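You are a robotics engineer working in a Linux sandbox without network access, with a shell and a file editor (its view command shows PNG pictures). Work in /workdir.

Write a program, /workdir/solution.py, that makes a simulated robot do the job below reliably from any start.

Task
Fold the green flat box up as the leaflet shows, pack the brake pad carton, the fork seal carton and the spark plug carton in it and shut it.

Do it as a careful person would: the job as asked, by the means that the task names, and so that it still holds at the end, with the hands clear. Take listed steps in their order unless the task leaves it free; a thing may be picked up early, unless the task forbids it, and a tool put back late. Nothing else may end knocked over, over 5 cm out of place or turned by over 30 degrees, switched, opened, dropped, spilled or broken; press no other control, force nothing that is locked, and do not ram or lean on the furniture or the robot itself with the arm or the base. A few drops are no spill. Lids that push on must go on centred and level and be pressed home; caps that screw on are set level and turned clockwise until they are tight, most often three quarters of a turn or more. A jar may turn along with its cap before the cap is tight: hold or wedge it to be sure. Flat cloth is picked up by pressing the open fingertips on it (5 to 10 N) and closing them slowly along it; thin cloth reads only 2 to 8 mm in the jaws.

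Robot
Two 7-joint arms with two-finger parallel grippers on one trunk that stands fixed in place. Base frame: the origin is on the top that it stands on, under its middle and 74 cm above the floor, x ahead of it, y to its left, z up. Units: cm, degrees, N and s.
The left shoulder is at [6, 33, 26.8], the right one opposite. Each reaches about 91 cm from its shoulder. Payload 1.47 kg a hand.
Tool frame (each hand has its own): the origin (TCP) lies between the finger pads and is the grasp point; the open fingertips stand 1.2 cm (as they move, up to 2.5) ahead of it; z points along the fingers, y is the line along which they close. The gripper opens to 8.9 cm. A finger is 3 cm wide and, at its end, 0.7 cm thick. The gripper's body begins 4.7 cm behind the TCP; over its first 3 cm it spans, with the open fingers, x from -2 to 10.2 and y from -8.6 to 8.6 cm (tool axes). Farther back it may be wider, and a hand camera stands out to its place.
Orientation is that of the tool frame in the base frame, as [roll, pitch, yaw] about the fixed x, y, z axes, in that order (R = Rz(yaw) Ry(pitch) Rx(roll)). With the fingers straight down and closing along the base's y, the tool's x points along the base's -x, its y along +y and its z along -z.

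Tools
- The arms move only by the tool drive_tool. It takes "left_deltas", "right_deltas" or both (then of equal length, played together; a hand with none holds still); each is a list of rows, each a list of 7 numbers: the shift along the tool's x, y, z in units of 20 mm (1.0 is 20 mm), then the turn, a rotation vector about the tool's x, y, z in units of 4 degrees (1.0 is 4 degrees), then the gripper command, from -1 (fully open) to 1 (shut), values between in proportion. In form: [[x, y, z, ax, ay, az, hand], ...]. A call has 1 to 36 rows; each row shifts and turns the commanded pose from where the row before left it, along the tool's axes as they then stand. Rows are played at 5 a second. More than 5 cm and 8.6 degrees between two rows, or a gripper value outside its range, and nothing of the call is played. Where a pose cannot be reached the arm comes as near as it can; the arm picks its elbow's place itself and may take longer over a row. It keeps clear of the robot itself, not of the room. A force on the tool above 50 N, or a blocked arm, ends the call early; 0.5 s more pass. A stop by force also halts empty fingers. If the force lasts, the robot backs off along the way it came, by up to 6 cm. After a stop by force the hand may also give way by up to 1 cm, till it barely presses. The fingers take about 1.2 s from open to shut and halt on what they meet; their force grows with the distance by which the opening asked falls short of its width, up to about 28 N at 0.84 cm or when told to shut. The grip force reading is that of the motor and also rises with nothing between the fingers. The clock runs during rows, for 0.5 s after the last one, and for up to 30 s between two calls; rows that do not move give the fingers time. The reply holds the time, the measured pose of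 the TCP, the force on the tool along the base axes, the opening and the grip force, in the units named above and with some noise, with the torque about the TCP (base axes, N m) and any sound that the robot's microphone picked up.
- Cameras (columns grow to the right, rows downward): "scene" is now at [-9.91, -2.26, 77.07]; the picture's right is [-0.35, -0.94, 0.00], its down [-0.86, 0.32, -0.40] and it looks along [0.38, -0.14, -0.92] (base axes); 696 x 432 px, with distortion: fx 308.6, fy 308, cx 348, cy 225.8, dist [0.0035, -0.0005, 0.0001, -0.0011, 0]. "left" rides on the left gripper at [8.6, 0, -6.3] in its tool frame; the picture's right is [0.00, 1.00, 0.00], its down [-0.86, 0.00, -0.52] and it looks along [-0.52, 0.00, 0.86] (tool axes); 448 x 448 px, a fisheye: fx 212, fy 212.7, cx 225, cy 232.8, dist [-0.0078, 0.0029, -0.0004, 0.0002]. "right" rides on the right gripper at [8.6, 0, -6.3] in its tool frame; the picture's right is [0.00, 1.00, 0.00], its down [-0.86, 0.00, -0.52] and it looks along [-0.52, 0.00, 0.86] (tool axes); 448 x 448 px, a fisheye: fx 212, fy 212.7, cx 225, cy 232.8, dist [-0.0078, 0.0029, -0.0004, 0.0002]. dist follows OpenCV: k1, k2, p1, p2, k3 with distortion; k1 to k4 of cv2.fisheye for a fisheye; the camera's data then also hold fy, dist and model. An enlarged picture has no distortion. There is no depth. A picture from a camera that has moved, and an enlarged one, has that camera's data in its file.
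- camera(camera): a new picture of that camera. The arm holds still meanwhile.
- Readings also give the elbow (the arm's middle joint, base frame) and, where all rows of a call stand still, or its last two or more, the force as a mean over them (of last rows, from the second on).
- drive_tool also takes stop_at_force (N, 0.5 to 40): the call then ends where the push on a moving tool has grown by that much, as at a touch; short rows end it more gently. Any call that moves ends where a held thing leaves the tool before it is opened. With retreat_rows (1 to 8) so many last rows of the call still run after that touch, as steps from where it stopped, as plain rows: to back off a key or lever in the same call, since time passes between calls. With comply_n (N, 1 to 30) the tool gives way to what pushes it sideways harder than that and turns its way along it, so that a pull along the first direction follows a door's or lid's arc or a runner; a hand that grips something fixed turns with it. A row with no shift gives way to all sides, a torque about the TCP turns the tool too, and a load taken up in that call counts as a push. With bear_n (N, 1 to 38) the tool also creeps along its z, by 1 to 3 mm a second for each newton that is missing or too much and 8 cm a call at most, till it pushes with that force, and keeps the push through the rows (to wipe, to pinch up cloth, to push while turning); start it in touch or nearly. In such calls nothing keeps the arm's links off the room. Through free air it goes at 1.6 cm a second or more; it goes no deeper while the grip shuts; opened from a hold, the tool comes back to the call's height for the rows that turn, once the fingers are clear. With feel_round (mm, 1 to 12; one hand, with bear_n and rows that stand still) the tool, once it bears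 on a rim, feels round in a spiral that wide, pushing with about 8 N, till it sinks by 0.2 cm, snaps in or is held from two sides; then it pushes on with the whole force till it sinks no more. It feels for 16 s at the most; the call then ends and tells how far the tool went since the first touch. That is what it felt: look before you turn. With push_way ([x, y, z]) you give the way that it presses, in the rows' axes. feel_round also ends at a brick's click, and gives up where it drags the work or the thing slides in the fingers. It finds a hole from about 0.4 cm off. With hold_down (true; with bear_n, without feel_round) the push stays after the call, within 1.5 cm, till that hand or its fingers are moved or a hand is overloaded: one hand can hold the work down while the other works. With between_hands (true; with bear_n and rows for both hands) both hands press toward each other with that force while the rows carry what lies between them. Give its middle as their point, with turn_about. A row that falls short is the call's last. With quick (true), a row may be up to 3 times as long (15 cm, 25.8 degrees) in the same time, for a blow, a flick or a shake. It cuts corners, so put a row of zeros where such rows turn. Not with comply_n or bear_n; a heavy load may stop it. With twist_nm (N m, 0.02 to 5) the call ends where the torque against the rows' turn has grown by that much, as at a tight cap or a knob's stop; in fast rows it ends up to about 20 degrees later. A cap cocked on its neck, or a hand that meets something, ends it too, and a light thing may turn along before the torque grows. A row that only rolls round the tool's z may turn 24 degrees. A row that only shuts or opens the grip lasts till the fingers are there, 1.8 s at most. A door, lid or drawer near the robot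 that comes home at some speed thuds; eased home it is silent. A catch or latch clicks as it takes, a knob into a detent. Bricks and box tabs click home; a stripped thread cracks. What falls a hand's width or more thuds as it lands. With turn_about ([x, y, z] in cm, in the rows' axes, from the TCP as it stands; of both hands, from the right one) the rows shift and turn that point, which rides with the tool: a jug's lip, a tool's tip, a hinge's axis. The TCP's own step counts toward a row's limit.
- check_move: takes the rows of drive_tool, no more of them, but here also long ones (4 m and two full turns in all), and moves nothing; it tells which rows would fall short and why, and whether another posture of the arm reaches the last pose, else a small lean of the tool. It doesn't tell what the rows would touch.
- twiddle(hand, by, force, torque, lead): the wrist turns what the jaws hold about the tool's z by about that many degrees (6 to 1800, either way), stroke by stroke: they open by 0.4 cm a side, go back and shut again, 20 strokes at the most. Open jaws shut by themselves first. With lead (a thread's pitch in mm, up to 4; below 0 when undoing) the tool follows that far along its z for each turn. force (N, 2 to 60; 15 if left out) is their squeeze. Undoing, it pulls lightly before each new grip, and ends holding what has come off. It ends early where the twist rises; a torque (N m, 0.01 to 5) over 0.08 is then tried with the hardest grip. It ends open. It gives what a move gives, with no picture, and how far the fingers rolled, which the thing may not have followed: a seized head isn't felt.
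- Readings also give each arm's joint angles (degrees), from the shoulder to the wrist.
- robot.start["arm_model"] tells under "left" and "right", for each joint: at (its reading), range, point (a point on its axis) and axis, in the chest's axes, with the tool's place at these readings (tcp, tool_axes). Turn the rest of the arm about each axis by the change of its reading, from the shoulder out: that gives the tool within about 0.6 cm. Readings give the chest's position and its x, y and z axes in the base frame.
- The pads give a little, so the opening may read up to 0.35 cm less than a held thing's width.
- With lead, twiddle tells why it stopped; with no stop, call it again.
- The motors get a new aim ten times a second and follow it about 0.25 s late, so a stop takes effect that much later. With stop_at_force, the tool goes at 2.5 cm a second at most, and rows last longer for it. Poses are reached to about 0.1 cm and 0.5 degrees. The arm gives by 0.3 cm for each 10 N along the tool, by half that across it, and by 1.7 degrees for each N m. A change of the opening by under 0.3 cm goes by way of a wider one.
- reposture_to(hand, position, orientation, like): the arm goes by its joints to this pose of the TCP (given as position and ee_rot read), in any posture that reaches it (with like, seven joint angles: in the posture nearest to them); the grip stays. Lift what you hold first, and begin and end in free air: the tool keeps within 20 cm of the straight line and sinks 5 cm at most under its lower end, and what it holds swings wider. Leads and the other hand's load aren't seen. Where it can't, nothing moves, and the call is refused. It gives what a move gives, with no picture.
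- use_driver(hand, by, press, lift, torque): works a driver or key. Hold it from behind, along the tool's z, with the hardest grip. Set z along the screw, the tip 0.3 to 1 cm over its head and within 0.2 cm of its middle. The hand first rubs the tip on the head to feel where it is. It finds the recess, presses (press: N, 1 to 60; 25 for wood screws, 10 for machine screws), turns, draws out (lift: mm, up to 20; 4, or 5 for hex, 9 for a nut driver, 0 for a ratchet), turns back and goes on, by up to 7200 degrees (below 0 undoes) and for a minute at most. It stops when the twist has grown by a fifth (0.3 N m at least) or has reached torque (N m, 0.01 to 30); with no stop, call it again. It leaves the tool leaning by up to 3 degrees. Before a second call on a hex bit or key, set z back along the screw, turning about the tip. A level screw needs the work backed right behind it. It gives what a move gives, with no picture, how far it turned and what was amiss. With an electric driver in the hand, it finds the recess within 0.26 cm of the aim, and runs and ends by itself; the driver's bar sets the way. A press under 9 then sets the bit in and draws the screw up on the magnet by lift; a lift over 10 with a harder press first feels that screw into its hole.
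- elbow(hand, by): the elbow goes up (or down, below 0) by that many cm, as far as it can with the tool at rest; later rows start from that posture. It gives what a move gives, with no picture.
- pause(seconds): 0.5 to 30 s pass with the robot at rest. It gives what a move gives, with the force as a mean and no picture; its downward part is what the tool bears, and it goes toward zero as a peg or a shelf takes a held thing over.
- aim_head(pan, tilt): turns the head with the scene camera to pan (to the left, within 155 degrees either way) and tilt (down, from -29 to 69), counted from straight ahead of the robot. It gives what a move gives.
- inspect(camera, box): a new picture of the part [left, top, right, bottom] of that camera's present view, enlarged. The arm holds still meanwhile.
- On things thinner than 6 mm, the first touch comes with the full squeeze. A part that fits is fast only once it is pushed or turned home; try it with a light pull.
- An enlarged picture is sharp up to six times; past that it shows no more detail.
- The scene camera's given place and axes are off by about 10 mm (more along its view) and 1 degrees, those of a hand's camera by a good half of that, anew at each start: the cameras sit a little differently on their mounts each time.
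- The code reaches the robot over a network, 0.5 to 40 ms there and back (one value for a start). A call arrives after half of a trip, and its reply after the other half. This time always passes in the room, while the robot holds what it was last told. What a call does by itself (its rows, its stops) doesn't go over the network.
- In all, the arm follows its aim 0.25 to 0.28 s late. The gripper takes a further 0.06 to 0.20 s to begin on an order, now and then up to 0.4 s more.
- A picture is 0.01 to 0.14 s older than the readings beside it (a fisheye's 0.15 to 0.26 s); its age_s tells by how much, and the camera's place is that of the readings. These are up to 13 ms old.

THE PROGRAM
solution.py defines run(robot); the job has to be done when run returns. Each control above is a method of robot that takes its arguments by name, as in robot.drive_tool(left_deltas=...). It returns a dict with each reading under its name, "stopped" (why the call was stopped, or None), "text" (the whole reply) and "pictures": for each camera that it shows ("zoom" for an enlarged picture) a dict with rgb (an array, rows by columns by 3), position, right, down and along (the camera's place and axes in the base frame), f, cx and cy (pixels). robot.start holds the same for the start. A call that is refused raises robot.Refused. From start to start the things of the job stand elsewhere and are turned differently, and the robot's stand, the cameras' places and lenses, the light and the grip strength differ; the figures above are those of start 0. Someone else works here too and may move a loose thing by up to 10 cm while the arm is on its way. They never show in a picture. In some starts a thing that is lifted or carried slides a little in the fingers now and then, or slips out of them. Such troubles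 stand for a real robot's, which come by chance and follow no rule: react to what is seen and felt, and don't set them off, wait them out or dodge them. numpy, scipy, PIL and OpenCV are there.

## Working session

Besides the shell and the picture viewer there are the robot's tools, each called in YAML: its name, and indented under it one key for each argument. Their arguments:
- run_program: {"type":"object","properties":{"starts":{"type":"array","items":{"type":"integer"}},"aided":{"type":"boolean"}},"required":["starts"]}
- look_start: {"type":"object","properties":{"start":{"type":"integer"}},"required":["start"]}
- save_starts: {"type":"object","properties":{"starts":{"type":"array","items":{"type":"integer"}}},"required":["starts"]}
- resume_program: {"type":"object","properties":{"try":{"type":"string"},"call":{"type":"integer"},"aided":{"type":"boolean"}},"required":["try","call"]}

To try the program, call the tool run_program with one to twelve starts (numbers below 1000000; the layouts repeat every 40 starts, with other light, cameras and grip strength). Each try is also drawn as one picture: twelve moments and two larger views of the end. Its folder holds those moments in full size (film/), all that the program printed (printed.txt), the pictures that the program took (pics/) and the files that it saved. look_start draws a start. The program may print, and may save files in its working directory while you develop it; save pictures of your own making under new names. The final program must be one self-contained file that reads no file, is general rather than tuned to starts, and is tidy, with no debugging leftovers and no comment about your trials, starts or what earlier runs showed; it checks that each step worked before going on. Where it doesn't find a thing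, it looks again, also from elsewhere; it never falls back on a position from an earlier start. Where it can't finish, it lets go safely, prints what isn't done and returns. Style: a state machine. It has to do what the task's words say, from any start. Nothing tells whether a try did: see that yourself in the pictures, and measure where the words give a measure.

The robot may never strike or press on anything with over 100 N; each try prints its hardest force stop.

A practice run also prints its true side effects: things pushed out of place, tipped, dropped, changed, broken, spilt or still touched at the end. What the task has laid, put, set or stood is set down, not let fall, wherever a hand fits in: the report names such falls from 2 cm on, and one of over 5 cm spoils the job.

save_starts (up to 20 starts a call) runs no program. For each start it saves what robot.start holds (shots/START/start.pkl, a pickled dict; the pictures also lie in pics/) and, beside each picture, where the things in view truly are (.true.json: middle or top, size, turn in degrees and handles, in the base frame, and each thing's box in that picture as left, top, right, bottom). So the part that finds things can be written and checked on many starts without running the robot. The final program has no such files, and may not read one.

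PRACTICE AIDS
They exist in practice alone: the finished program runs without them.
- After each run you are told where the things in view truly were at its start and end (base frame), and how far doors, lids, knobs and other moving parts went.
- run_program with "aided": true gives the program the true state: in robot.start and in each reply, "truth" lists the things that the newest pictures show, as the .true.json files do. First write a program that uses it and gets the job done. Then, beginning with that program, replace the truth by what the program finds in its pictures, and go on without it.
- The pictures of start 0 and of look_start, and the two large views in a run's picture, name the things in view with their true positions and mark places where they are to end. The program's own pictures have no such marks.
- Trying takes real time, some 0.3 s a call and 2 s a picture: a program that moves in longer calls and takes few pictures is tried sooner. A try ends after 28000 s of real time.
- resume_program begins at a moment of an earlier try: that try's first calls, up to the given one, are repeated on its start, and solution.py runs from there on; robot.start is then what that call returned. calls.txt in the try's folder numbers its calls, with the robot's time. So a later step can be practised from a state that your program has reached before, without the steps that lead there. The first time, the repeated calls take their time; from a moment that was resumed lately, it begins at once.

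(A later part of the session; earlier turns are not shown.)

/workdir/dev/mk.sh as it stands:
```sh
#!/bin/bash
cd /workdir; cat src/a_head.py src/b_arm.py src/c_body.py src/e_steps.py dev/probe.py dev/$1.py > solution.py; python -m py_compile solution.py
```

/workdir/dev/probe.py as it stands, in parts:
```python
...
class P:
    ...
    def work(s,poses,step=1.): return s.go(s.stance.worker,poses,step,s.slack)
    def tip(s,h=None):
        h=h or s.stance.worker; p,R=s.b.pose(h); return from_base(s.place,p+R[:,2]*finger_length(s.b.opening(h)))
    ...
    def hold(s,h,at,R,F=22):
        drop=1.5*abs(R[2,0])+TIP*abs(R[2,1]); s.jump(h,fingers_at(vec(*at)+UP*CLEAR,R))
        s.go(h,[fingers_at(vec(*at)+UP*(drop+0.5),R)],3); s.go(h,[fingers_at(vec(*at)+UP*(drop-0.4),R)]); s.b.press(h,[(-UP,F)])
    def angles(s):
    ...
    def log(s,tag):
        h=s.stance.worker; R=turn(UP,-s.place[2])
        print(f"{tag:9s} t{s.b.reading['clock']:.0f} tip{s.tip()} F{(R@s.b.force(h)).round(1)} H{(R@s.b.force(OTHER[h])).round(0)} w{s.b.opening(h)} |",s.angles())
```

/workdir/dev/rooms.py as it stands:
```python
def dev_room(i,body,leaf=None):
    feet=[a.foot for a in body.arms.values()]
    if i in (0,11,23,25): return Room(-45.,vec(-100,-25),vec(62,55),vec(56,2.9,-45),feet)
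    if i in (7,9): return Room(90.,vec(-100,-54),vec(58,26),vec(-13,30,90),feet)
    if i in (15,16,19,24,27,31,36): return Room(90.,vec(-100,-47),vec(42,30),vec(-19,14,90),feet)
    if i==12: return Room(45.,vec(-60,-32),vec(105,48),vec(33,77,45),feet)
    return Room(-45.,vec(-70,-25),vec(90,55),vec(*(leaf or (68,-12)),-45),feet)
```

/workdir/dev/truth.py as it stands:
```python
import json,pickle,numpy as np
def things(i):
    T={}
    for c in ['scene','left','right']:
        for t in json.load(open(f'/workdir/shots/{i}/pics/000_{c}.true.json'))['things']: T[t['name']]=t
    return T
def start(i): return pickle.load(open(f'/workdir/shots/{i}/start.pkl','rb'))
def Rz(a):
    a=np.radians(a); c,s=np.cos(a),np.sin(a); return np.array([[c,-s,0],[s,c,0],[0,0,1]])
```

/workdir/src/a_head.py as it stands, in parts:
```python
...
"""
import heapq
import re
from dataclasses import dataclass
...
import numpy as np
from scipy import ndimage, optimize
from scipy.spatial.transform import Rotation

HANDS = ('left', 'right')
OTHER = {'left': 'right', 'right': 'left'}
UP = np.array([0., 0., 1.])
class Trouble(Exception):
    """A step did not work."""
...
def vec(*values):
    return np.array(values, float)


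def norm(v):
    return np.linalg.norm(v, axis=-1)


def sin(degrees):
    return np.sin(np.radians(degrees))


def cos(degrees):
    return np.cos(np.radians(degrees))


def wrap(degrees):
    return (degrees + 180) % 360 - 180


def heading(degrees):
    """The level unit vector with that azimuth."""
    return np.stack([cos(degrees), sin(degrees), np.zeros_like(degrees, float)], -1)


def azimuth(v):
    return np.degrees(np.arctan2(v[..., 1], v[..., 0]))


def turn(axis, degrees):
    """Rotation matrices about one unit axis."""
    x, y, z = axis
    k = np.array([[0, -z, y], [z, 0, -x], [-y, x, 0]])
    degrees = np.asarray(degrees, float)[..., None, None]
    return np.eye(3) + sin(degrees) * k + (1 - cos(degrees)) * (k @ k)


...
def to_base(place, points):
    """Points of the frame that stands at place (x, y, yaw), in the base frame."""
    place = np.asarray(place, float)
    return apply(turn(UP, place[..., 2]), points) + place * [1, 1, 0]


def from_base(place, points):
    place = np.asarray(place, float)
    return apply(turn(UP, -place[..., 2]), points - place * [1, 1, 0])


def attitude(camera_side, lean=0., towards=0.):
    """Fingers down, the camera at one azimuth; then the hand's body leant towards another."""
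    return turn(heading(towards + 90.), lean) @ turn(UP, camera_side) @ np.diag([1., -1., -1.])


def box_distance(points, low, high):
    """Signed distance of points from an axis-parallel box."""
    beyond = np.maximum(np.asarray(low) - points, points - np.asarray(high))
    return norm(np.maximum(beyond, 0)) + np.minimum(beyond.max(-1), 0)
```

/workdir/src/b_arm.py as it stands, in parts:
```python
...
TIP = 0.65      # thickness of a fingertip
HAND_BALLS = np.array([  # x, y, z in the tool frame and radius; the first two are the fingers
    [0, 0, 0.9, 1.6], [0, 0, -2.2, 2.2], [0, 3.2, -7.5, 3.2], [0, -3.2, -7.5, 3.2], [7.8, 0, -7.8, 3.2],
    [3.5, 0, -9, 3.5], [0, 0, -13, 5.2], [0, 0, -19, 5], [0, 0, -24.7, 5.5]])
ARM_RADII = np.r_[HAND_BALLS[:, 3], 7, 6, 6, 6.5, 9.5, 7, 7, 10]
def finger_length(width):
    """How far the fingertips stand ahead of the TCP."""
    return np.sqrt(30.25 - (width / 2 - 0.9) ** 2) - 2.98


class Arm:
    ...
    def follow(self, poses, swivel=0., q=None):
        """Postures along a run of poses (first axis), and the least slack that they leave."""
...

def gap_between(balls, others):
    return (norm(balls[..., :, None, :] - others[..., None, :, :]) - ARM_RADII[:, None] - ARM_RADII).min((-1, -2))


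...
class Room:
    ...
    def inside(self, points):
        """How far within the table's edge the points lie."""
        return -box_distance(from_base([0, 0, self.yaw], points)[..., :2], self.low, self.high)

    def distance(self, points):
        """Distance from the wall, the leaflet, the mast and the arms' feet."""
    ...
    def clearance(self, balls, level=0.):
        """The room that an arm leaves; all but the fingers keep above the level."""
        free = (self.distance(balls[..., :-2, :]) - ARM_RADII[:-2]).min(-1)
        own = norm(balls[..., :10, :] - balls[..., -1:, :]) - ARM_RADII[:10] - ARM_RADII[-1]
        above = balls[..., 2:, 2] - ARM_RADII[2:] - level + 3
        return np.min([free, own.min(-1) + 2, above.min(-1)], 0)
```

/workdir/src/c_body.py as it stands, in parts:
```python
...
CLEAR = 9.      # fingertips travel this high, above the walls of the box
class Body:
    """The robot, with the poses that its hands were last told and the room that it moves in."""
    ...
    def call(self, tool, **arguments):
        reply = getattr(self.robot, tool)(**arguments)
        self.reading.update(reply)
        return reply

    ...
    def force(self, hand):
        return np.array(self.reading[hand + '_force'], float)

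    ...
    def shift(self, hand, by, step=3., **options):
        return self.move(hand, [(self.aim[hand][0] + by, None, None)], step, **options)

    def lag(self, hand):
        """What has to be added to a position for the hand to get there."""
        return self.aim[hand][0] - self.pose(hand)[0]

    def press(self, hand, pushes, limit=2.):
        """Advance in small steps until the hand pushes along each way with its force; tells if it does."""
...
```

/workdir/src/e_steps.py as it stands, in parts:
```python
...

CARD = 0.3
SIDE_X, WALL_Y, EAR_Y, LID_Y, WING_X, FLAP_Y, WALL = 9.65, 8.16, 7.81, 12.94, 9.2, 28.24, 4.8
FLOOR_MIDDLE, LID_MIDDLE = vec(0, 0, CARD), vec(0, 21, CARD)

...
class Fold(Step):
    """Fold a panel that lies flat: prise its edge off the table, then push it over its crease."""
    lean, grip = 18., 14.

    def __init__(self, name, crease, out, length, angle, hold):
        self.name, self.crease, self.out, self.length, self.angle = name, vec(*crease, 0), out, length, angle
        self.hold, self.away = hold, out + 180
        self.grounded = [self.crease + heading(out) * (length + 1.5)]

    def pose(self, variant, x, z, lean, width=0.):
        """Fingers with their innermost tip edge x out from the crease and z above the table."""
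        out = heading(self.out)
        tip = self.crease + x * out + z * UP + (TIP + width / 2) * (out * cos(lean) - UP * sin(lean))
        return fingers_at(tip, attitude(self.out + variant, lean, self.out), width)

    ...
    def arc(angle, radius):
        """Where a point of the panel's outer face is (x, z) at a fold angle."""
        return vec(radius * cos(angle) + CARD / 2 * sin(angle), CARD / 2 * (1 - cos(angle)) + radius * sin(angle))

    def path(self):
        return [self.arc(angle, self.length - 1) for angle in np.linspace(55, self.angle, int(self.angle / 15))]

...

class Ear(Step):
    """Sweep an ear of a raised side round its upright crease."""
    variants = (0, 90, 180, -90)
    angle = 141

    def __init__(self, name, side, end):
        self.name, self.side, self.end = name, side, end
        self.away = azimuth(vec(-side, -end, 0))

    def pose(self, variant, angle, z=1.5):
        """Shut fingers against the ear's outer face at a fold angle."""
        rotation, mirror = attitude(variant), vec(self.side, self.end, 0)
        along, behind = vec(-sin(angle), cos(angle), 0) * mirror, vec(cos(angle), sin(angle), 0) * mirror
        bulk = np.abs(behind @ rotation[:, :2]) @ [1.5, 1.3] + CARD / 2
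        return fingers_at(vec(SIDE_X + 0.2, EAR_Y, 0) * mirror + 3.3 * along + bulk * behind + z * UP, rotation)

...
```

```bash
cd /workdir; python - <<'E'
s=open('src/e_steps.py').read()
a=s.index("    def path(self):\n        return [self.arc(angle, self.length - 1)"); b=s.index("class Ear(")
s=s[:a]+'''    def notched(self, angle, length):
        """Where the tip is (x, z) when the panel's edge sits in the notch on the finger's back."""
        return np.maximum(self.arc(angle, length) - NOTCH * vec(sin(self.lean), cos(self.lean)), [-99, 0.45])

    def path(self):
        under = [self.notched(angle, self.length - 0.4) for angle in (12, 25, 40, 55)]
        return under + [self.arc(angle, self.length - 1) for angle in np.linspace(70, self.angle, 7)]

    def keys(self, variant):
        path = self.path()
        return [self.pose(variant, self.length + 1, CLEAR, 0), self.pose(variant, self.length + 1, 0, 0),
                self.pose(variant, *path[0], self.lean),
                self.pose(variant, *max(path, key=lambda point: point[1]), self.lean),
                self.pose(variant, *path[-1], self.lean)]

    def bite(self, job):
        """Wedge the shut fingers against the panel's edge, lift it by friction and let it go with a set."""
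        body, hand, variant = job.body, job.stance.worker, job.stance.variant
        inward, along = -heading(self.out + job.place[2]), heading(self.out + job.place[2] + 90)
        job.work([self.pose(variant, self.length + 1.2, CLEAR, 0), self.pose(variant, self.length + 1.2, 0.7, 0)], 3)
        job.slack = body.lag(hand)
        job.work([self.pose(variant, self.length + 1.2, -0.25, 0)])
        body.press(hand, [(-UP, 4)])
        body.shift(hand, 1.2 * inward, 0.5)
        job.log('edge')
        if not body.press(hand, [(-UP, 4), (inward, self.grip), (along, 0)]):
            return 0
        job.log('bitten')
        edge = (job.tip() - self.crease) @ heading(self.out) - TIP
        job.place = job.place - (edge - self.length) * inward
        reached = 0
        for last, angle in zip([0] + self.prise, self.prise):
            x, z = self.arc(angle, self.length) - self.arc(last, self.length)
            body.shift(hand, z * UP - x * inward, 0.6)
            radial = inward * cos(angle) - UP * sin(angle)
            job.log(f'lift {angle}')
            if -body.force(hand) @ radial < 0.3 * self.grip:
                break
            reached = angle
            body.press(hand, [(radial, self.grip)], 0.6)
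        body.call('pause', seconds=1.5)
        job.log('prised')
        job.work([self.pose(variant, self.length + 1.5, self.arc(angle, self.length)[1] + 0.5, 0)], 2)
        job.log('let go')
        return reached

    def perform(self, job):
        variant = job.stance.variant
        if self.bite(job) < self.prise[1]:
            raise Trouble(f'the {self.name} did not come off the table')
        job.work([self.pose(variant, self.length + 1.2, 0.5, self.lean)], 2)
        for point in self.path():
            job.work([self.pose(variant, *point, self.lean)])
            job.log('path')
        job.body.call('pause', seconds=5)
        job.log('held')
        back = [self.arc(angle, self.length - 0.5) for angle in np.linspace(self.angle - 15, 70, 5)]
        job.work([self.pose(variant, *point, self.lean) for point in back + [vec(3, CLEAR)]], 2)
        job.log('left')


'''+s[b:]
s=s.replace("lean, grip = 18., 14.","lean, grip, prise = 18., 15., [11, 22, 33]").replace("CARD = 0.3\n","CARD = 0.3\nNOTCH = 0.7     # a step on the back of each finger lies this far behind its tip\n")
open('src/e_steps.py','w').write(s)
s=open('dev/probe.py').read()
s=s.replace("s.b.press(h,[(-UP,F)])","s.b.press(h,[(-UP,F),((1,0,0),0),((0,1,0),0)])")
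open('dev/probe.py','w').write(s)
E
dev/mk.sh p2
```

```text
(no output)
```

run_program:
  starts: [11]
  aided: true

```text
start 11: the program ran to its end; ended at 66 s after 47 calls; force stops 0; side effects: order box is still touched; picture: runs/035_start11/film.png
truly, at the start (base frame, cm): green flat box middle [32.0, -32.4, 0.2], turned -69.0 degrees; brake pad carton middle [21.6, -6.3, 1.1], turned -16.0 degrees; green flat box inside top [32.1, -32.4, 0.3], turned -69.0 degrees; fork seal carton middle [9.3, -11.4, 1.0], turned -138.0 degrees; spark plug carton middle [20.8, 11.3, 1.2], turned 39.0 degrees; box leaflet middle [56.0, 2.9, 13.3], turned -45.0 degrees; green flat box left lid wing middle [47.5, -14.6, 0.2], turned to 0.0 degrees (shut 90.0, open 0.0); green flat box right side middle [36.3, -43.7, 0.2], turned to 0.0 degrees (shut 90.0, open 0.0); green flat box right back ear middle [46.1, -39.9, 0.2], turned to 0.0 degrees (shut 90.0, open 0.0); green flat box left back ear middle [37.4, -17.4, 0.2], turned to 0.0 degrees (shut 90.0, open 0.0); green flat box back wall middle [41.8, -28.6, 0.2], turned to -0.0 degrees (shut 90.0, open 0.0); green flat box right front ear middle [26.3, -47.6, 0.2], turned to -0.0 degrees (shut 90.0, open 0.0); green flat box right lid wing middle [55.5, -35.2, 0.2], turned to 0.0 degrees (shut 90.0, open 0.0); green flat box front wall middle [22.1, -36.3, 0.2], turned to -0.0 degrees (shut 90.0, open 0.0); green flat box lid middle [51.2, -25.0, 0.2], turned to 0.0 degrees (shut 90.0, open 0.0); green flat box lid flap middle [60.2, -21.6, 0.2], turned to 0.0 degrees (shut 90.0, open 0.0)
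truly, at the end (base frame, cm): green flat box middle [32.0, -32.4, 0.2], turned -69.0 degrees; brake pad carton middle [21.6, -6.3, 1.1], turned -16.0 degrees; green flat box inside top [32.1, -32.3, 0.3], turned -69.0 degrees; fork seal carton middle [9.3, -11.4, 1.0], turned -138.0 degrees; spark plug carton middle [20.8, 11.3, 1.2], turned 39.0 degrees; green flat box back wall middle [41.8, -28.6, 0.2], turned to 0.1 degrees (shut 90.0, open 0.0); green flat box right back ear middle [42.6, -36.5, 3.1], turned to 76.7 degrees (shut 90.0, open 0.0); green flat box left side middle [27.6, -21.2, 0.2], turned to 0.1 degrees (shut 90.0, open 0.0); green flat box left back ear middle [37.4, -17.4, 0.2], turned to 0.1 degrees (shut 90.0, open 0.0); green flat box right side middle [35.7, -41.9, 2.5], turned to 76.0 degrees (shut 90.0, open 0.0); green flat box front wall middle [22.1, -36.2, 0.2], turned to 0.1 degrees (shut 90.0, open 0.0); green flat box right lid wing middle [55.5, -35.1, 0.2], turned to -0.0 degrees (shut 90.0, open 0.0); green flat box lid middle [51.2, -24.9, 0.2], turned to -0.1 degrees (shut 90.0, open 0.0); green flat box wall top middle [19.5, -37.2, 0.2], turned to 0.0 degrees (shut 90.0, open 0.0); green flat box left front ear middle [17.6, -25.1, 0.2], turned to -0.0 degrees (shut 90.0, open 0.0); green flat box right front ear middle [25.6, -45.8, 2.5], turned to -0.1 degrees (shut 90.0, open 0.0)
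truly, parts that move: green flat box left lid wing turns from 90 (shut) to 0 (open) degrees: 0 at the start, 0 to 0 on the way, 0 at the end; green flat box right side turns from 90 (shut) to 0 (open) degrees: 0 at the start, 0 to 133.7 on the way, 76 at the end; green flat box right back ear turns from 90 (shut) to 0 (open) degrees: 0 at the start, -0.1 to 132.9 on the way, 76.7 at the end; green flat box left back ear turns from 90 (shut) to 0 (open) degrees: 0 at the start, 0 to 0.1 on the way, 0.1 at the end; green flat box back wall turns from 90 (shut) to 0 (open) degrees: -0 at the start, -0 to 0.1 on the way, 0.1 at the end; green flat box right front ear turns from 90 (shut) to 0 (open) degrees: -0 at the start, -0.1 to -0 on the way, -0.1 at the end; green flat box right lid wing turns from 90 (shut) to 0 (open) degrees: 0 at the start, 0 to 0 on the way, -0 at the end; green flat box front wall turns from 90 (shut) to 0 (open) degrees: -0 at the start, -0 to 0.1 on the way, 0.1 at the end
 -0.01] F[15.2 -0.4  4.5] H[-4.  0. 22.] w0.02 | [32.0, -32.4, 0.2] -69 t0 
lift 11   t28 tip[14.96  3.11  0.71] F[13.6  0.5  1.1] H[-7.  0. 21.] w0.02 | [31.9, -32.4, 0.2] -69 t0 RS=9
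lift 22   t29 tip[14.72  3.13  1.6 ] F[14.8  0.   0.9] H[-7.  1. 22.] w0.02 | [31.9, -32.4, 0.2] -69 t0 RS=19
lift 33   t30 tip[14.28  3.11  2.49] F[13.1 -0.7  3.1] H[-6. -0. 23.] w0.02 | [31.9, -32.4, 0.2] -69 t0 RS=32
prised    t32 tip[14.22  3.13  2.52] F[14.  -2.6  4.1] H[-7. -0. 22.] w0.02 | [31.9, -32.4, 0.2] -69 t0 RS=32
let go    t33 tip[16.68  2.99  3.08] F[ 0.5  0.  -0.6] H[-7.  1. 23.] w0.02 | [31.9, -32.4, 0.2] -69 t0 RS=13
path      t35 tip[14.82  2.98  0.39] F[ 6.3 -3.7  0.3] H[-6. -0. 22.] w0.02 | [31.9, -32.4, 0.2] -69 t0 RS=13
path      t36 tip[14.57  2.98  1.15] F[ 7.5 -2.   0.6] H[-6.  1. 22.] w0.02 | [31.9, -32.4, 0.2] -69 t0 RS=22
path      t37 tip[14.01  3.03  2.18] F[ 6.6 -1.5  1.3] H[-6.  1. 22.] w0.02 | [31.9, -32.4, 0.2] -69 t0 RS=36
path      t38 tip[13.19  3.02  3.05] F[ 7.7 -2.3  2. ] H[-7.  0. 23.] w0.02 | [31.9, -32.4, 0.2] -69 t0 RS=51
path      t39 tip[12.12  3.02  3.74] F[ 6.4 -3.4  3.2] H[-7. -1. 23.] w0.02 | [31.9, -32.4, 0.2] -69 t0 RS=67
path      t40 tip[11.29  3.02  3.86] F[4.5 0.4 0.8] H[-6.  1. 22.] w0.02 | [31.9, -32.4, 0.2] -69 t0 RS=78
path      t40 tip[10.52  3.07  3.91] F[ 3.8 -1.2  4.3] H[-7.  1. 24.] w0.02 | [31.9, -32.4, 0.1] -69 t0 RS=89
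path      t41 tip[9.72 3.05 3.9 ] F[ 3.3 -0.8  2.6] H[-7.  0. 22.] w0.02 | [31.9, -32.4, 0.2] -69 t0 RS=100
path      t42 tip[8.97 3.07 3.61] F[ 4.4 -0.6  1.5] H[-7.  0. 22.] w0.02 | [31.9, -32.4, 0.2] -69 t0 RS=111
path      t43 tip[8.34 3.09 3.27] F[ 2.7 -0.8  2.6] H[-6.  1. 23.] w0.02 | [31.9, -32.4, 0.2] -69 t0 RS=121
path      t43 tip[7.69 3.11 2.82] F[2.6 0.5 2.7] H[-7.  0. 23.] w0.02 | [31.9, -32.4, 0.2] -69 t0 RS=133
held      t49 tip[7.67 3.11 2.79] F[1.9 1.5 1.5] H[-6.  1. 22.] w0.02 | [31.9, -32.4, 0.2] -69 t0 RS=134
left      t51 tip[13.32  2.96  8.77] F[ 0.9 -0.2 -0.7] H[-6.  1. 23.] w0.02 | [31.9, -32.4, 0.2] -69 t0 RS=77
folded    t56 tip[6.01 6.58 1.47] F[-0.9  1.3  0.5] H[-5. -1. 23.] w0.02 | [31.9, -32.4, 0.2] -69 t0 RBE=133 RS=77
held      t61 tip[5.99 6.6  1.46] F[-0.7  0.4  0.5] H[-6.  0. 22.] w0.02 | [32.0, -32.4, 0.2] -69 t0 RBE=133 RS=77
left      t64 tip[ 7.95 11.21  9.04] F[ 0.1  0.2 -0.2] H[-5. -0. 22.] w0.02 | [32.0, -32.4, 0.2] -69 t0 RBE=77 RS=76
end       t66 tip[ 7.94 11.21  9.01] F[ 0.7  1.  -0.7] H[-5.  0. 23.] w0.02 | [32.0, -32.4, 0.2] -69 t0 RBE=77 RS=76
```

```bash
cd /workdir; python - <<'E'
s=open('src/a_head.py').read()
a=s.index("def attitude("); b=s.index("def box_distance")
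s=s[:a]+'''def attitude(towards, lean=0., camera=0.):
    """Fingers down, the hand's body leaning towards an azimuth, its camera so far round from that."""
    return turn(UP, towards) @ turn([0, 1, 0], lean) @ turn(UP, camera) @ np.diag([1., -1., -1.])


'''+s[b:]
s=s.replace("import heapq\n","").replace("from scipy import ndimage, optimize\n","from scipy import ndimage, optimize, sparse\nfrom scipy.sparse.csgraph import dijkstra\n")
open('src/a_head.py','w').write(s)
s=open('src/b_arm.py').read()
s=s.replace('''    [0, 0, 0.9, 1.6], [0, 0, -2.2, 2.2], [0, 3.2, -7.5, 3.2], [0, -3.2, -7.5, 3.2], [7.8, 0, -7.8, 3.2],
    [3.5, 0, -9, 3.5], [0, 0, -13, 5.2], [0, 0, -19, 5], [0, 0, -24.7, 5.5]])''',
'''    [0, 0, 0.9, 1.6], [0, 0, -1.8, 1.9], [0, 2, -4, 1.9], [0, -2, -4, 1.9], [0, 3.2, -7.5, 2.8], [0, -3.2, -7.5, 2.8],
    [7.8, 0, -7.8, 3.2], [3.5, 0, -9, 3.5], [0, 0, -13, 5], [0, 0, -19, 5], [0, 0, -24.7, 5.5]])''')
s=s.replace("own = norm(balls[..., :10, :] - balls[..., -1:, :]) - ARM_RADII[:10] - ARM_RADII[-1]","own = norm(balls[..., :12, :] - balls[..., -1:, :]) - ARM_RADII[:12] - ARM_RADII[-1]")
s=s.replace('''def gap_between(balls, others):
    return (norm(balls[..., :, None, :] - others[..., None, :, :]) - ARM_RADII[:, None] - ARM_RADII).min((-1, -2))
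''','''def distances(points, others):
    """The distance of each point from each of the others."""
    squares = (points ** 2).sum(-1)[..., None] + (others ** 2).sum(-1)[..., None, :] - 2 * points @ others.swapaxes(-1, -2)
    return np.sqrt(np.maximum(squares, 0))


def gap_between(balls, others):
    return (distances(balls, others) - ARM_RADII[:, None] - ARM_RADII).min((-1, -2))
''')
open('src/b_arm.py','w').write(s)
E
cat > src/e_steps.py <<'E'
# ---------------------------------------------------------------- the steps of the leaflet

CARD = 0.3
NOTCH = 0.7     # a step on the back of each finger lies this far behind its tip
SIDE_X, WALL_Y, EAR_Y, LID_Y, WING_X, FLAP_Y, WALL = 9.65, 8.16, 7.81, 12.94, 9.2, 28.24, 4.8


def along(corners, spacing=3.):
    """Points along a line through corners."""
    corners = np.array(corners, float)
    return np.concatenate([np.linspace(a, b, int(norm(b - a) / spacing) + 1, endpoint=False)
                           for a, b in zip(corners, corners[1:])] + [corners[-1:]])


def mirrored(half, z):
    """Points round an outline, of which the right half is given."""
    return along([(x, y, z) for x, y in half + [(-x, y) for x, y in half[::-1]] + half[:1]])


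LID_OUTLINE = [(13.2, 18.3), (13.2, 26.2), (8.5, 28.2), (7.5, 32.2)]
FLAT = mirrored([(9.3, -18.4), (14.4, -13), (14.4, 13)] + LID_OUTLINE, 1)
SIDES_UP = mirrored([(9.3, -18.4), (11, -13.7), (11, 13)] + LID_OUTLINE, 1)
FRONT_UP = mirrored([(10, -8.5), (10, 13)] + LID_OUTLINE, 1)
WINGS_UP = mirrored([(10, -8.5), (10, 28.5)], 1)
RIM = mirrored([(SIDE_X, -7.5), (SIDE_X, EAR_Y)], WALL)


def fingers_at(tip, rotation, width=0.):
    """The pose that puts the middle between the fingertips at a point."""
    return tip - rotation[..., 2] * finger_length(width), rotation, width


class Step:
    """One hand presses the card on the table at `hold`, leaning towards `away`; the other works."""
    name, hold, away, weight, grounded = '', None, 0., 22., ()
    variants = (90, -90)

    def keys(self, variant):
        """The poses, in the box frame, that the working hand has to reach; the first is clear of the box."""
        raise NotImplementedError

    def perform(self, job):
        raise NotImplementedError


class Fold(Step):
    """Fold a panel that lies flat: prise its edge off the table, then push it over its crease."""
    lean, grip, prise = 18., 15., [11, 22, 33]

    def __init__(self, name, crease, out, length, angle, hold):
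        self.name, self.crease, self.out, self.length, self.angle = name, vec(*crease, 0), out, length, angle
        self.hold, self.away = vec(*hold, CARD), out + 180
        self.grounded = [self.crease + heading(out) * (length + 1.5)]

    def pose(self, variant, x, z, lean, width=0.):
        """Fingers with their innermost tip edge x out from the crease and z above the table."""
        out = heading(self.out)
        tip = self.crease + x * out + z * UP + (TIP + width / 2) * (out * cos(lean) - UP * sin(lean))
        return fingers_at(tip, attitude(self.out, lean, variant), width)

    def corner(self, job):
        """Where (x, z) the innermost tip edge of the working hand is."""
        tip = job.tip() - self.crease
        return vec(tip @ heading(self.out) - TIP * cos(self.lean), tip[2] + TIP * sin(self.lean))

    @staticmethod
    def arc(angle, radius):
        """Where a point of the panel's outer face is (x, z) at a fold angle."""
        return vec(radius * cos(angle) + CARD / 2 * sin(angle), CARD / 2 * (1 - cos(angle)) + radius * sin(angle))

    def notched(self, angle, length):
        """Where the tip is (x, z) when the panel's edge sits in the notch on the finger's back."""
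        return np.maximum(self.arc(angle, length) - NOTCH * vec(sin(self.lean), cos(self.lean)), [-99, 0.45])

    def path(self):
        under = [self.notched(angle, self.length - 0.4) for angle in (12, 25, 40, 55)]
        return under + [self.arc(angle, self.length - 1) for angle in np.linspace(70, self.angle, 7)]

    def keys(self, variant):
        path = self.path()
        return [self.pose(variant, self.length + 1.2, CLEAR, 0), self.pose(variant, self.length + 1.2, 0, 0),
                self.pose(variant, self.length + 1.2, 0.5, self.lean),
                self.pose(variant, *max(path, key=lambda point: point[1]), self.lean),
                self.pose(variant, *path[-1], self.lean)]

    def bite(self, job):
        """Wedge the shut fingers against the panel's edge, lift it by friction and let it go with a set."""
        body, hand, variant = job.body, job.stance.worker, job.stance.variant
        inward, sideways = -heading(self.out + job.place[2]), heading(self.out + job.place[2] + 90)
        job.approach([self.pose(variant, self.length + 1.2, z, 0) for z in (CLEAR, 0.7)])
        job.work([self.pose(variant, self.length + 1.2, -0.25, 0)])
        body.press(hand, [(-UP, 4)])
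        body.shift(hand, 1.2 * inward, 0.5)
        job.log('edge')
        if not body.press(hand, [(-UP, 4), (inward, self.grip), (sideways, 0)]):
            return 0
        job.log('bitten')
        edge = (job.tip() - self.crease) @ heading(self.out) - TIP
        job.place = job.place - (edge - self.length) * inward
        reached = 0
        for last, angle in zip([0] + self.prise, self.prise):
            x, z = self.arc(angle, self.length) - self.arc(last, self.length)
            body.shift(hand, z * UP - x * inward, 0.6)
            radial = inward * cos(angle) - UP * sin(angle)
            job.log(f'lift {angle}')
            if -body.force(hand) @ radial < 0.3 * self.grip:
                break
            reached = angle
            body.press(hand, [(radial, self.grip)], 0.6)
        body.call('pause', seconds=1)
        job.work([self.pose(variant, self.length + 1.5, self.arc(angle, self.length)[1] + 0.5, 0)], 2)
        job.log('let go')
        return reached

    def lift(self, job):
        """Get the fingers under the panel and take it along its path."""
        variant = job.stance.variant
        if self.bite(job) < self.prise[1]:
            raise Trouble(f'the {self.name} did not come off the table')
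        job.work([self.pose(variant, self.length + 1.2, 0.5, self.lean)], 2)
        job.work([self.pose(variant, *point, self.lean) for point in self.path()])
        job.log('lifted')

    def perform(self, job):
        variant = job.stance.variant
        self.lift(job)
        x, z = self.path()[-1] - self.corner(job)
        job.body.shift(job.stance.worker, x * heading(self.out + job.place[2]) + z * UP)
        job.body.call('pause', seconds=4)
        job.log('held')
        back = [self.arc(angle, self.length - 0.5) for angle in np.linspace(self.angle - 15, 75, 5)]
        job.work([self.pose(variant, *point, self.lean) for point in back + [vec(2.5, CLEAR)]], 2)
        job.log('left')


class Ear(Step):
    """Sweep an ear of a raised side round its upright crease."""
    variants, angle, weight = (0, 90, 180, -90), 147, 14.

    def __init__(self, name, side, end):
        self.name, self.mirror = name, vec(side, end, 0)
        self.hold, self.away = vec(-2 * side, -2 * end, CARD), azimuth(-self.mirror)

    def pose(self, variant, angle, z=1.5):
        """Shut fingers against the ear's outer face at a fold angle."""
        rotation = attitude(variant)
        outward, behind = vec(-sin(angle), cos(angle), 0) * self.mirror, vec(cos(angle), sin(angle), 0) * self.mirror
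        bulk = np.abs(behind @ rotation[:, :2]) @ [1.5, 1.3] + CARD / 2
        return fingers_at(vec(SIDE_X + 0.3, EAR_Y, 0) * self.mirror + 3.3 * outward + bulk * behind + z * UP, rotation)

    def keys(self, variant):
        return [self.pose(variant, -35, CLEAR), self.pose(variant, -35), self.pose(variant, self.angle)]

    def perform(self, job):
        variant = job.stance.variant
        job.approach(self.keys(variant)[:2])
        job.work([self.pose(variant, angle) for angle in np.linspace(-15, self.angle, 11)], 1.8)
        job.body.call('pause', seconds=4)
        job.log('held')
        job.work([self.pose(variant, angle) for angle in np.linspace(self.angle - 20, 65, 4)]
                 + [self.pose(variant, 65, CLEAR)], 3)
        job.log('left')


class Front(Fold):
    """Raise the front wall, roll its inner half over the ears and pinch the tabs into their slots."""
    grip, prise = 9., [7, 14, 22]

    def __init__(self):
        super().__init__('front wall', (0, -WALL_Y), -90., 10.05, 90, (0, 3))

    def path(self):
        raising = [self.notched(angle, self.length - 0.4) for angle in (5, 15, 30, 45, 60)]
        raising += [self.arc(angle, self.length - 1) for angle in (75, 90)]
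        return raising + [vec(-0.2, WALL + 0.2) + self.arc(angle, 3.6) for angle in np.linspace(105, 180, 6)]

    def keys(self, variant):
        return super().keys(variant) + [self.pose(variant, -4, 1.5, 0, 3.5)]


class Pack(Step):
    """Lay the cartons on the box's floor."""
    name = 'cartons'

    def keys(self, variant):
        return [fingers_at(vec(x, 0, z), attitude(variant), 7) for x, z in ((0, CLEAR + 3), (-5, 1), (5, 1))]


class Lid(Fold):
    """Raise the back wall with the lid, and bring the lid down on the box."""
    grip, prise = 6., [4, 9, 16]

    def __init__(self):
        super().__init__('lid', (0, WALL_Y), 90., FLAP_Y - WALL_Y + CARD / 2, 90, (0, -2))

    def path(self):
        raising = [self.notched(angle, self.length - 0.4) for angle in np.linspace(3, 60, 9)]
        raising += [self.arc(angle, self.length - 1) for angle in (70, 80, 90)]
        return raising + [vec(0, WALL) + self.arc(angle, 14.2) for angle in np.linspace(98, 130, 5)]


STAGES = [  # the card's outline before each stage, and the stage's steps, whose order is free
    (FLAT, [Fold('left side', (-SIDE_X, 0), 180., WALL, 143, (2, 0)), Fold('right side', (SIDE_X, 0), 0., WALL, 143, (-2, 0))]),
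    (SIDES_UP, [Ear('left front ear', -1, -1), Ear('right front ear', 1, -1),
                Ear('left back ear', -1, 1), Ear('right back ear', 1, 1)]),
    (SIDES_UP, [Front()]),
    (FRONT_UP, [Fold('left lid wing', (-WING_X, 22.2), 180., 4., 160, (2, 21)),
                Fold('right lid wing', (WING_X, 22.2), 0., 4., 160, (-2, 21)),
                Fold('lid flap', (0, FLAP_Y), 90., 3.96, 168, (0, 18))]),
    (WINGS_UP, [Pack()]),
    (WINGS_UP, [Lid()])]


E
cat > src/f_plan.py <<'E'
# ---------------------------------------------------------------- choosing places and postures

AMPLE = 4.      # more room than this is no better
NO_ROOM = -9.


def placed(places, pose):
    """A pose of the box frame in the base frame, for one place of the box or many."""
    position, rotation, width = pose
    return to_base(places, position), turn(UP, np.asarray(places)[..., 2]) @ rotation, width


def reach(body, hand, poses, swivel=0.):
    """The room that an arm leaves along poses, and its postures and balls there."""
    postures, slack = body.arms[hand].follow(poses, swivel)
    balls = body.arms[hand].balls(postures)
    return np.minimum(slack, body.room.clearance(balls).min(0)), postures, balls


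def hold_options(step, places, foot):
    """Attitudes for the hand that holds the card down: leaning away from the work, or towards its own arm."""
    away = places[:, 2] + step.away
    inward = wrap(azimuth(foot - to_base(places, step.hold)) - away)
    return [attitude(away + np.clip(inward, -swing, swing), lean, camera) for swing, lean, camera in
            ((45, 28, 180), (90, 45, 180), (0, 22, 90), (0, 22, -90), (75, 28, 90), (75, 28, -90))]


@dataclass
class Stance:
    """How the arms stand for a step, and the room that this leaves."""
    room: float = NO_ROOM
    worker: str = None
    variant: float = None
    posture: np.ndarray = None
    hold: np.ndarray = None
    hold_posture: np.ndarray = None


def stances(body, step, places, swivels=(0.,)):
    """The roomiest stance for a step at each place of the box."""
    best, room = [Stance()] * len(places), np.full(len(places), NO_ROOM)
    spot = None if step.hold is None else to_base(places, step.hold)
    for worker, variant, swivel in itertools.product(HANDS, step.variants, swivels):
        keys = [placed(places, pose) for pose in step.keys(variant)]
        far = np.array([norm((position - body.arms[worker].foot)[:, :2]) for position, _, _ in keys])
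        near = np.flatnonzero((room < AMPLE) & (far.max(0) < 82) & (far.min(0) > 14))
        if not len(near):
            continue
        free, postures, balls = reach(body, worker, [(key[0][near], key[1][near]) for key in keys], swivel)
        if spot is None:
            for i, k in zip(near, range(len(near))):
                if free[k] > room[i]:
                    room[i], best[i] = free[k], Stance(free[k], worker, variant, postures[0, k])
            continue
        for rotation in hold_options(step, places, body.arms[OTHER[worker]].foot):
            ks = np.flatnonzero((free > np.maximum(room[near], -1)) & (room[near] < AMPLE))
            if not len(ks):
                break
            where = near[ks]
            poses = [fingers_at(spot[where] + UP * height, rotation[where]) for height in (CLEAR, 0)]
            left, holding, hold_balls = reach(body, OTHER[worker], poses, swivel)
            hand = from_base(places[where, None], hold_balls[1, :, 2:len(HAND_BALLS)])
            rim = (distances(hand, RIM) - HAND_BALLS[2:, 3:]).min((-1, -2))
            left = np.min([left, free[ks], 2 * rim + 2, gap_between(balls[:, ks], hold_balls[1]).min(0) + 1.5], 0)
            for j in np.flatnonzero(left > room[where]):
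                room[where[j]] = left[j]
                best[where[j]] = Stance(left[j], worker, variant, postures[0, ks[j]], rotation[where[j]], holding[0, j])
    return best


def footing(room, outline, places, pressed=()):
    """How well the card lies at places: clear of everything, and on the table where it is pressed."""
    def spread(points):
        return to_base(places[:, None], np.array(points))
    pressed = [(x, y, 0) for x in (-7, 7) for y in (-6, 12)] + list(pressed)
    return np.min([room.distance(spread(outline)).min(1) + 1.5, room.inside(spread(outline)).min(1) + 14,
                   room.inside(spread(pressed)).min(1)], 0)


class Chart:
    """Places of the box on a grid: how well each step can be done at each, and the ways between them."""
    axes = np.arange(9, 70, 3.), np.arange(-69, 70, 3.), np.arange(-180, 180, 10.)
    move_cost = 40.

    def __init__(self, body):
        self.body = body
        self.places = np.stack(np.meshgrid(*self.axes, indexing='ij'), -1).reshape(-1, 3)
        self.index = np.arange(len(self.places)).reshape([len(axis) for axis in self.axes])
        self.far = np.array([norm(self.places[:, :2] - arm.foot[:2]) for arm in body.arms.values()])
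        self.footings = [footing(body.room, outline, self.places) for outline, _ in STAGES]
        self.costs = {step: self.rate(step, outline, free)
                      for (outline, steps), free in zip(STAGES, self.footings) for step in steps}

    def rate(self, step, outline, free):
        """The cost of doing a step at each place; every other place of the grid is looked at."""
        fit = np.flatnonzero((free > 1) & (self.far.max(0) < 95) & (np.indices(self.index.shape).sum(0).ravel() % 2 == 0))
        room = np.minimum(step_footing(self.body.room, step, outline, self.places[fit]), AMPLE)
        fit, room = fit[room > 1], room[room > 1]
        room = np.minimum(room, [stance.room for stance in stances(self.body, step, self.places[fit])])
        cost = np.full(len(self.places), np.inf)
        cost[fit] = np.where(room > 0, 8 * (AMPLE - room) ** 2, np.inf)
        return cost

    def links(self, stage, turning):
        """Neighbouring places (from, to) and the cost of sliding the card between them."""
        toll = 1 + 4 * np.maximum(3 - self.footings[stage], 0) ** 2 + np.maximum(self.far.min(0) - 62, 0) ** 2
        index = self.index
        pairs = [(index[1:], index[:-1], 3), (index[:, 1:], index[:, :-1], 3),
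                 (index[1:, 1:], index[:-1, :-1], 4.2), (index[1:, :-1], index[:-1, 1:], 4.2)]
        pairs += [(index, np.roll(index, 1, 2), 3)] * turning
        a, b, length = (np.concatenate([np.broadcast_to(pair[i], pair[0].shape).ravel() for pair in pairs]) for i in range(3))
        return np.r_[a, b], np.r_[b, a], np.tile(length * (toll[a] + toll[b]) / 4, 2)

    def nearest(self, place):
        return np.argmin(norm(self.places[:, :2] - place[:2]) + np.abs(wrap(self.places[:, 2] - place[2])))

    def plan(self, done, place):
        """The steps that remain, each with the places that lead to the one where it is done."""
        count = len(self.places)
        start = np.where(np.arange(count) == self.nearest(place), 0., np.inf)
        states, trail = {frozenset(done): start}, {}
        for stage, (_, steps) in enumerate(STAGES):
            for _ in set(steps) - set(done):
                following = {}
                for state, cost in states.items():
                    a, b, length = self.links(stage, bool(state))
                    seeds = np.flatnonzero(np.isfinite(cost))
                    graph = sparse.csr_matrix((np.r_[length, cost[seeds] + self.move_cost],
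                                               (np.r_[a, np.full(len(seeds), count)], np.r_[b, seeds])), (count + 1,) * 2)
                    moved, before = (part[:count] for part in dijkstra(graph, indices=count, return_predecessors=True))
                    for step in (step for step in steps if step not in state):
                        total = np.minimum(cost, moved) + self.costs[step]
                        trail.setdefault(state | {step}, []).append((total, step, cost <= moved, before))
                        following[state | {step}] = np.minimum(following.get(state | {step}, np.inf), total)
                states = following
        (state, cost), = states.items()
        if not np.isfinite(cost.min()):
            raise Trouble('there is no place on the table where the arms can do all the steps')
        plan, at = [], cost.argmin()
        while state in trail:
            _, step, stayed, before = min(trail[state], key=lambda option: option[0][at])
            way = [at]
            while not stayed[at] and before[way[0]] != count:
                way.insert(0, before[way[0]])
            plan.insert(0, (step, self.places[way]))
            state, at = state - {step}, way[0]
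        return plan


def step_footing(room, step, outline, places):
    pressed = list(step.grounded) + ([] if step.hold is None else [step.hold])
    return footing(room, outline, places, pressed)


E
sed -i 's/^import re$/import itertools\nimport re/' src/a_head.py
cat > dev/tplan.py <<'E'
import sys,time; sys.path.insert(0,'/workdir/dev')
import truth
exec(''.join(open(f'/workdir/src/{n}.py').read() for n in('a_head','b_arm','c_body','e_steps','f_plan'))+open('/workdir/dev/rooms.py').read())
np.set_printoptions(precision=0,suppress=True,linewidth=200)
class R: pass
for i in map(int,sys.argv[1:]):
    r=R(); r.start=truth.start(i); T=truth.things(i); b=Body(r); b.room=dev_room(i,b,T['box leaflet']['centre'][:2] if 'box leaflet' in T else None)
    t=time.time(); ch=Chart(b); box=T['green flat box']; t1=time.time()
    try: pl=ch.plan([],vec(*box['centre'][:2],box['yaw']))
    except Trouble as e: print(i,e,{s.name:int(np.isfinite(c).sum()) for s,c in ch.costs.items()}); continue
    o=f"start {i} {box['centre'][:2]} {box['yaw']} {t1-t:.0f}s {time.time()-t1:.0f}s"
    for s,way in pl:
        st=stances(b,s,way[-1:])[0]
        if len(way)>1: o+=f'\n   -> {way[-1]} ({len(way)})'
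        o+=f" {''.join(w[0] for w in s.name.split()).upper()}:{st.worker[0]}{st.room:.1f}"
    print(o,flush=True)
E
export OMP_NUM_THREADS=1 OPENBLAS_NUM_THREADS=1; python dev/tplan.py 5 11 > /tmp/a.txt & python dev/tplan.py 31 8 > /tmp/b.txt; wait; cat /tmp/a.txt /tmp/b.txt
```

```text
start 5 [45.9, -55.3] -52.0 128s 1s
   -> [ 36. -45. -50.] (4) RS:r2.9
   -> [  36.  -36. -120.] (11) LS:l3.7 LFE:l4.4 RBE:r3.6
   -> [  36.  -21. -150.] (9) RFE:l3.2 LBE:r3.7 FW:r2.3 LLW:r4.8 RLW:r4.7 LF:r4.7 C:l5.5 L:r2.2
start 11 [32.0, -32.4] -69.0 74s 2s
   -> [ 33. -36. -70.] (2) LS:l3.7
   -> [ 39. -30.  50.] (15) RS:l3.2 LFE:r3.8 RBE:l3.7
   -> [ 33. -36. -10.] (9) RFE:r3.3 LBE:l2.6 FW:r1.5 LLW:l3.2 RLW:r3.9
   -> [ 48. -21. 150.] (23) LF:r4.8 C:r8.0 L:r3.8
start 31 [30.4, 18.9] 92.0 125s 2s
   -> [39. 18. 90.] (4) LS:r3.7 RS:l3.7
   -> [ 33.  -3. 160.] (22) LFE:l3.8 RFE:l3.6 LBE:r3.7 RBE:r3.4 FW:l1.5 LLW:r3.8
   -> [  33.   18. -170.] (11) RLW:r3.7 LF:r4.7 C:r6.5 L:r2.2
start 8 [45.3, -57.2] -42.0 163s 2s
   -> [ 36. -42. -40.] (6) RS:r3.1
   -> [  36.  -36. -120.] (11) LS:l3.7 LFE:l4.4 RBE:r3.6
   -> [  42.  -18. -160.] (11) RFE:l4.3 LBE:r3.6 FW:l3.0 LLW:r4.4 RLW:r3.6 LF:r4.4 C:l7.2 L:r2.2
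```

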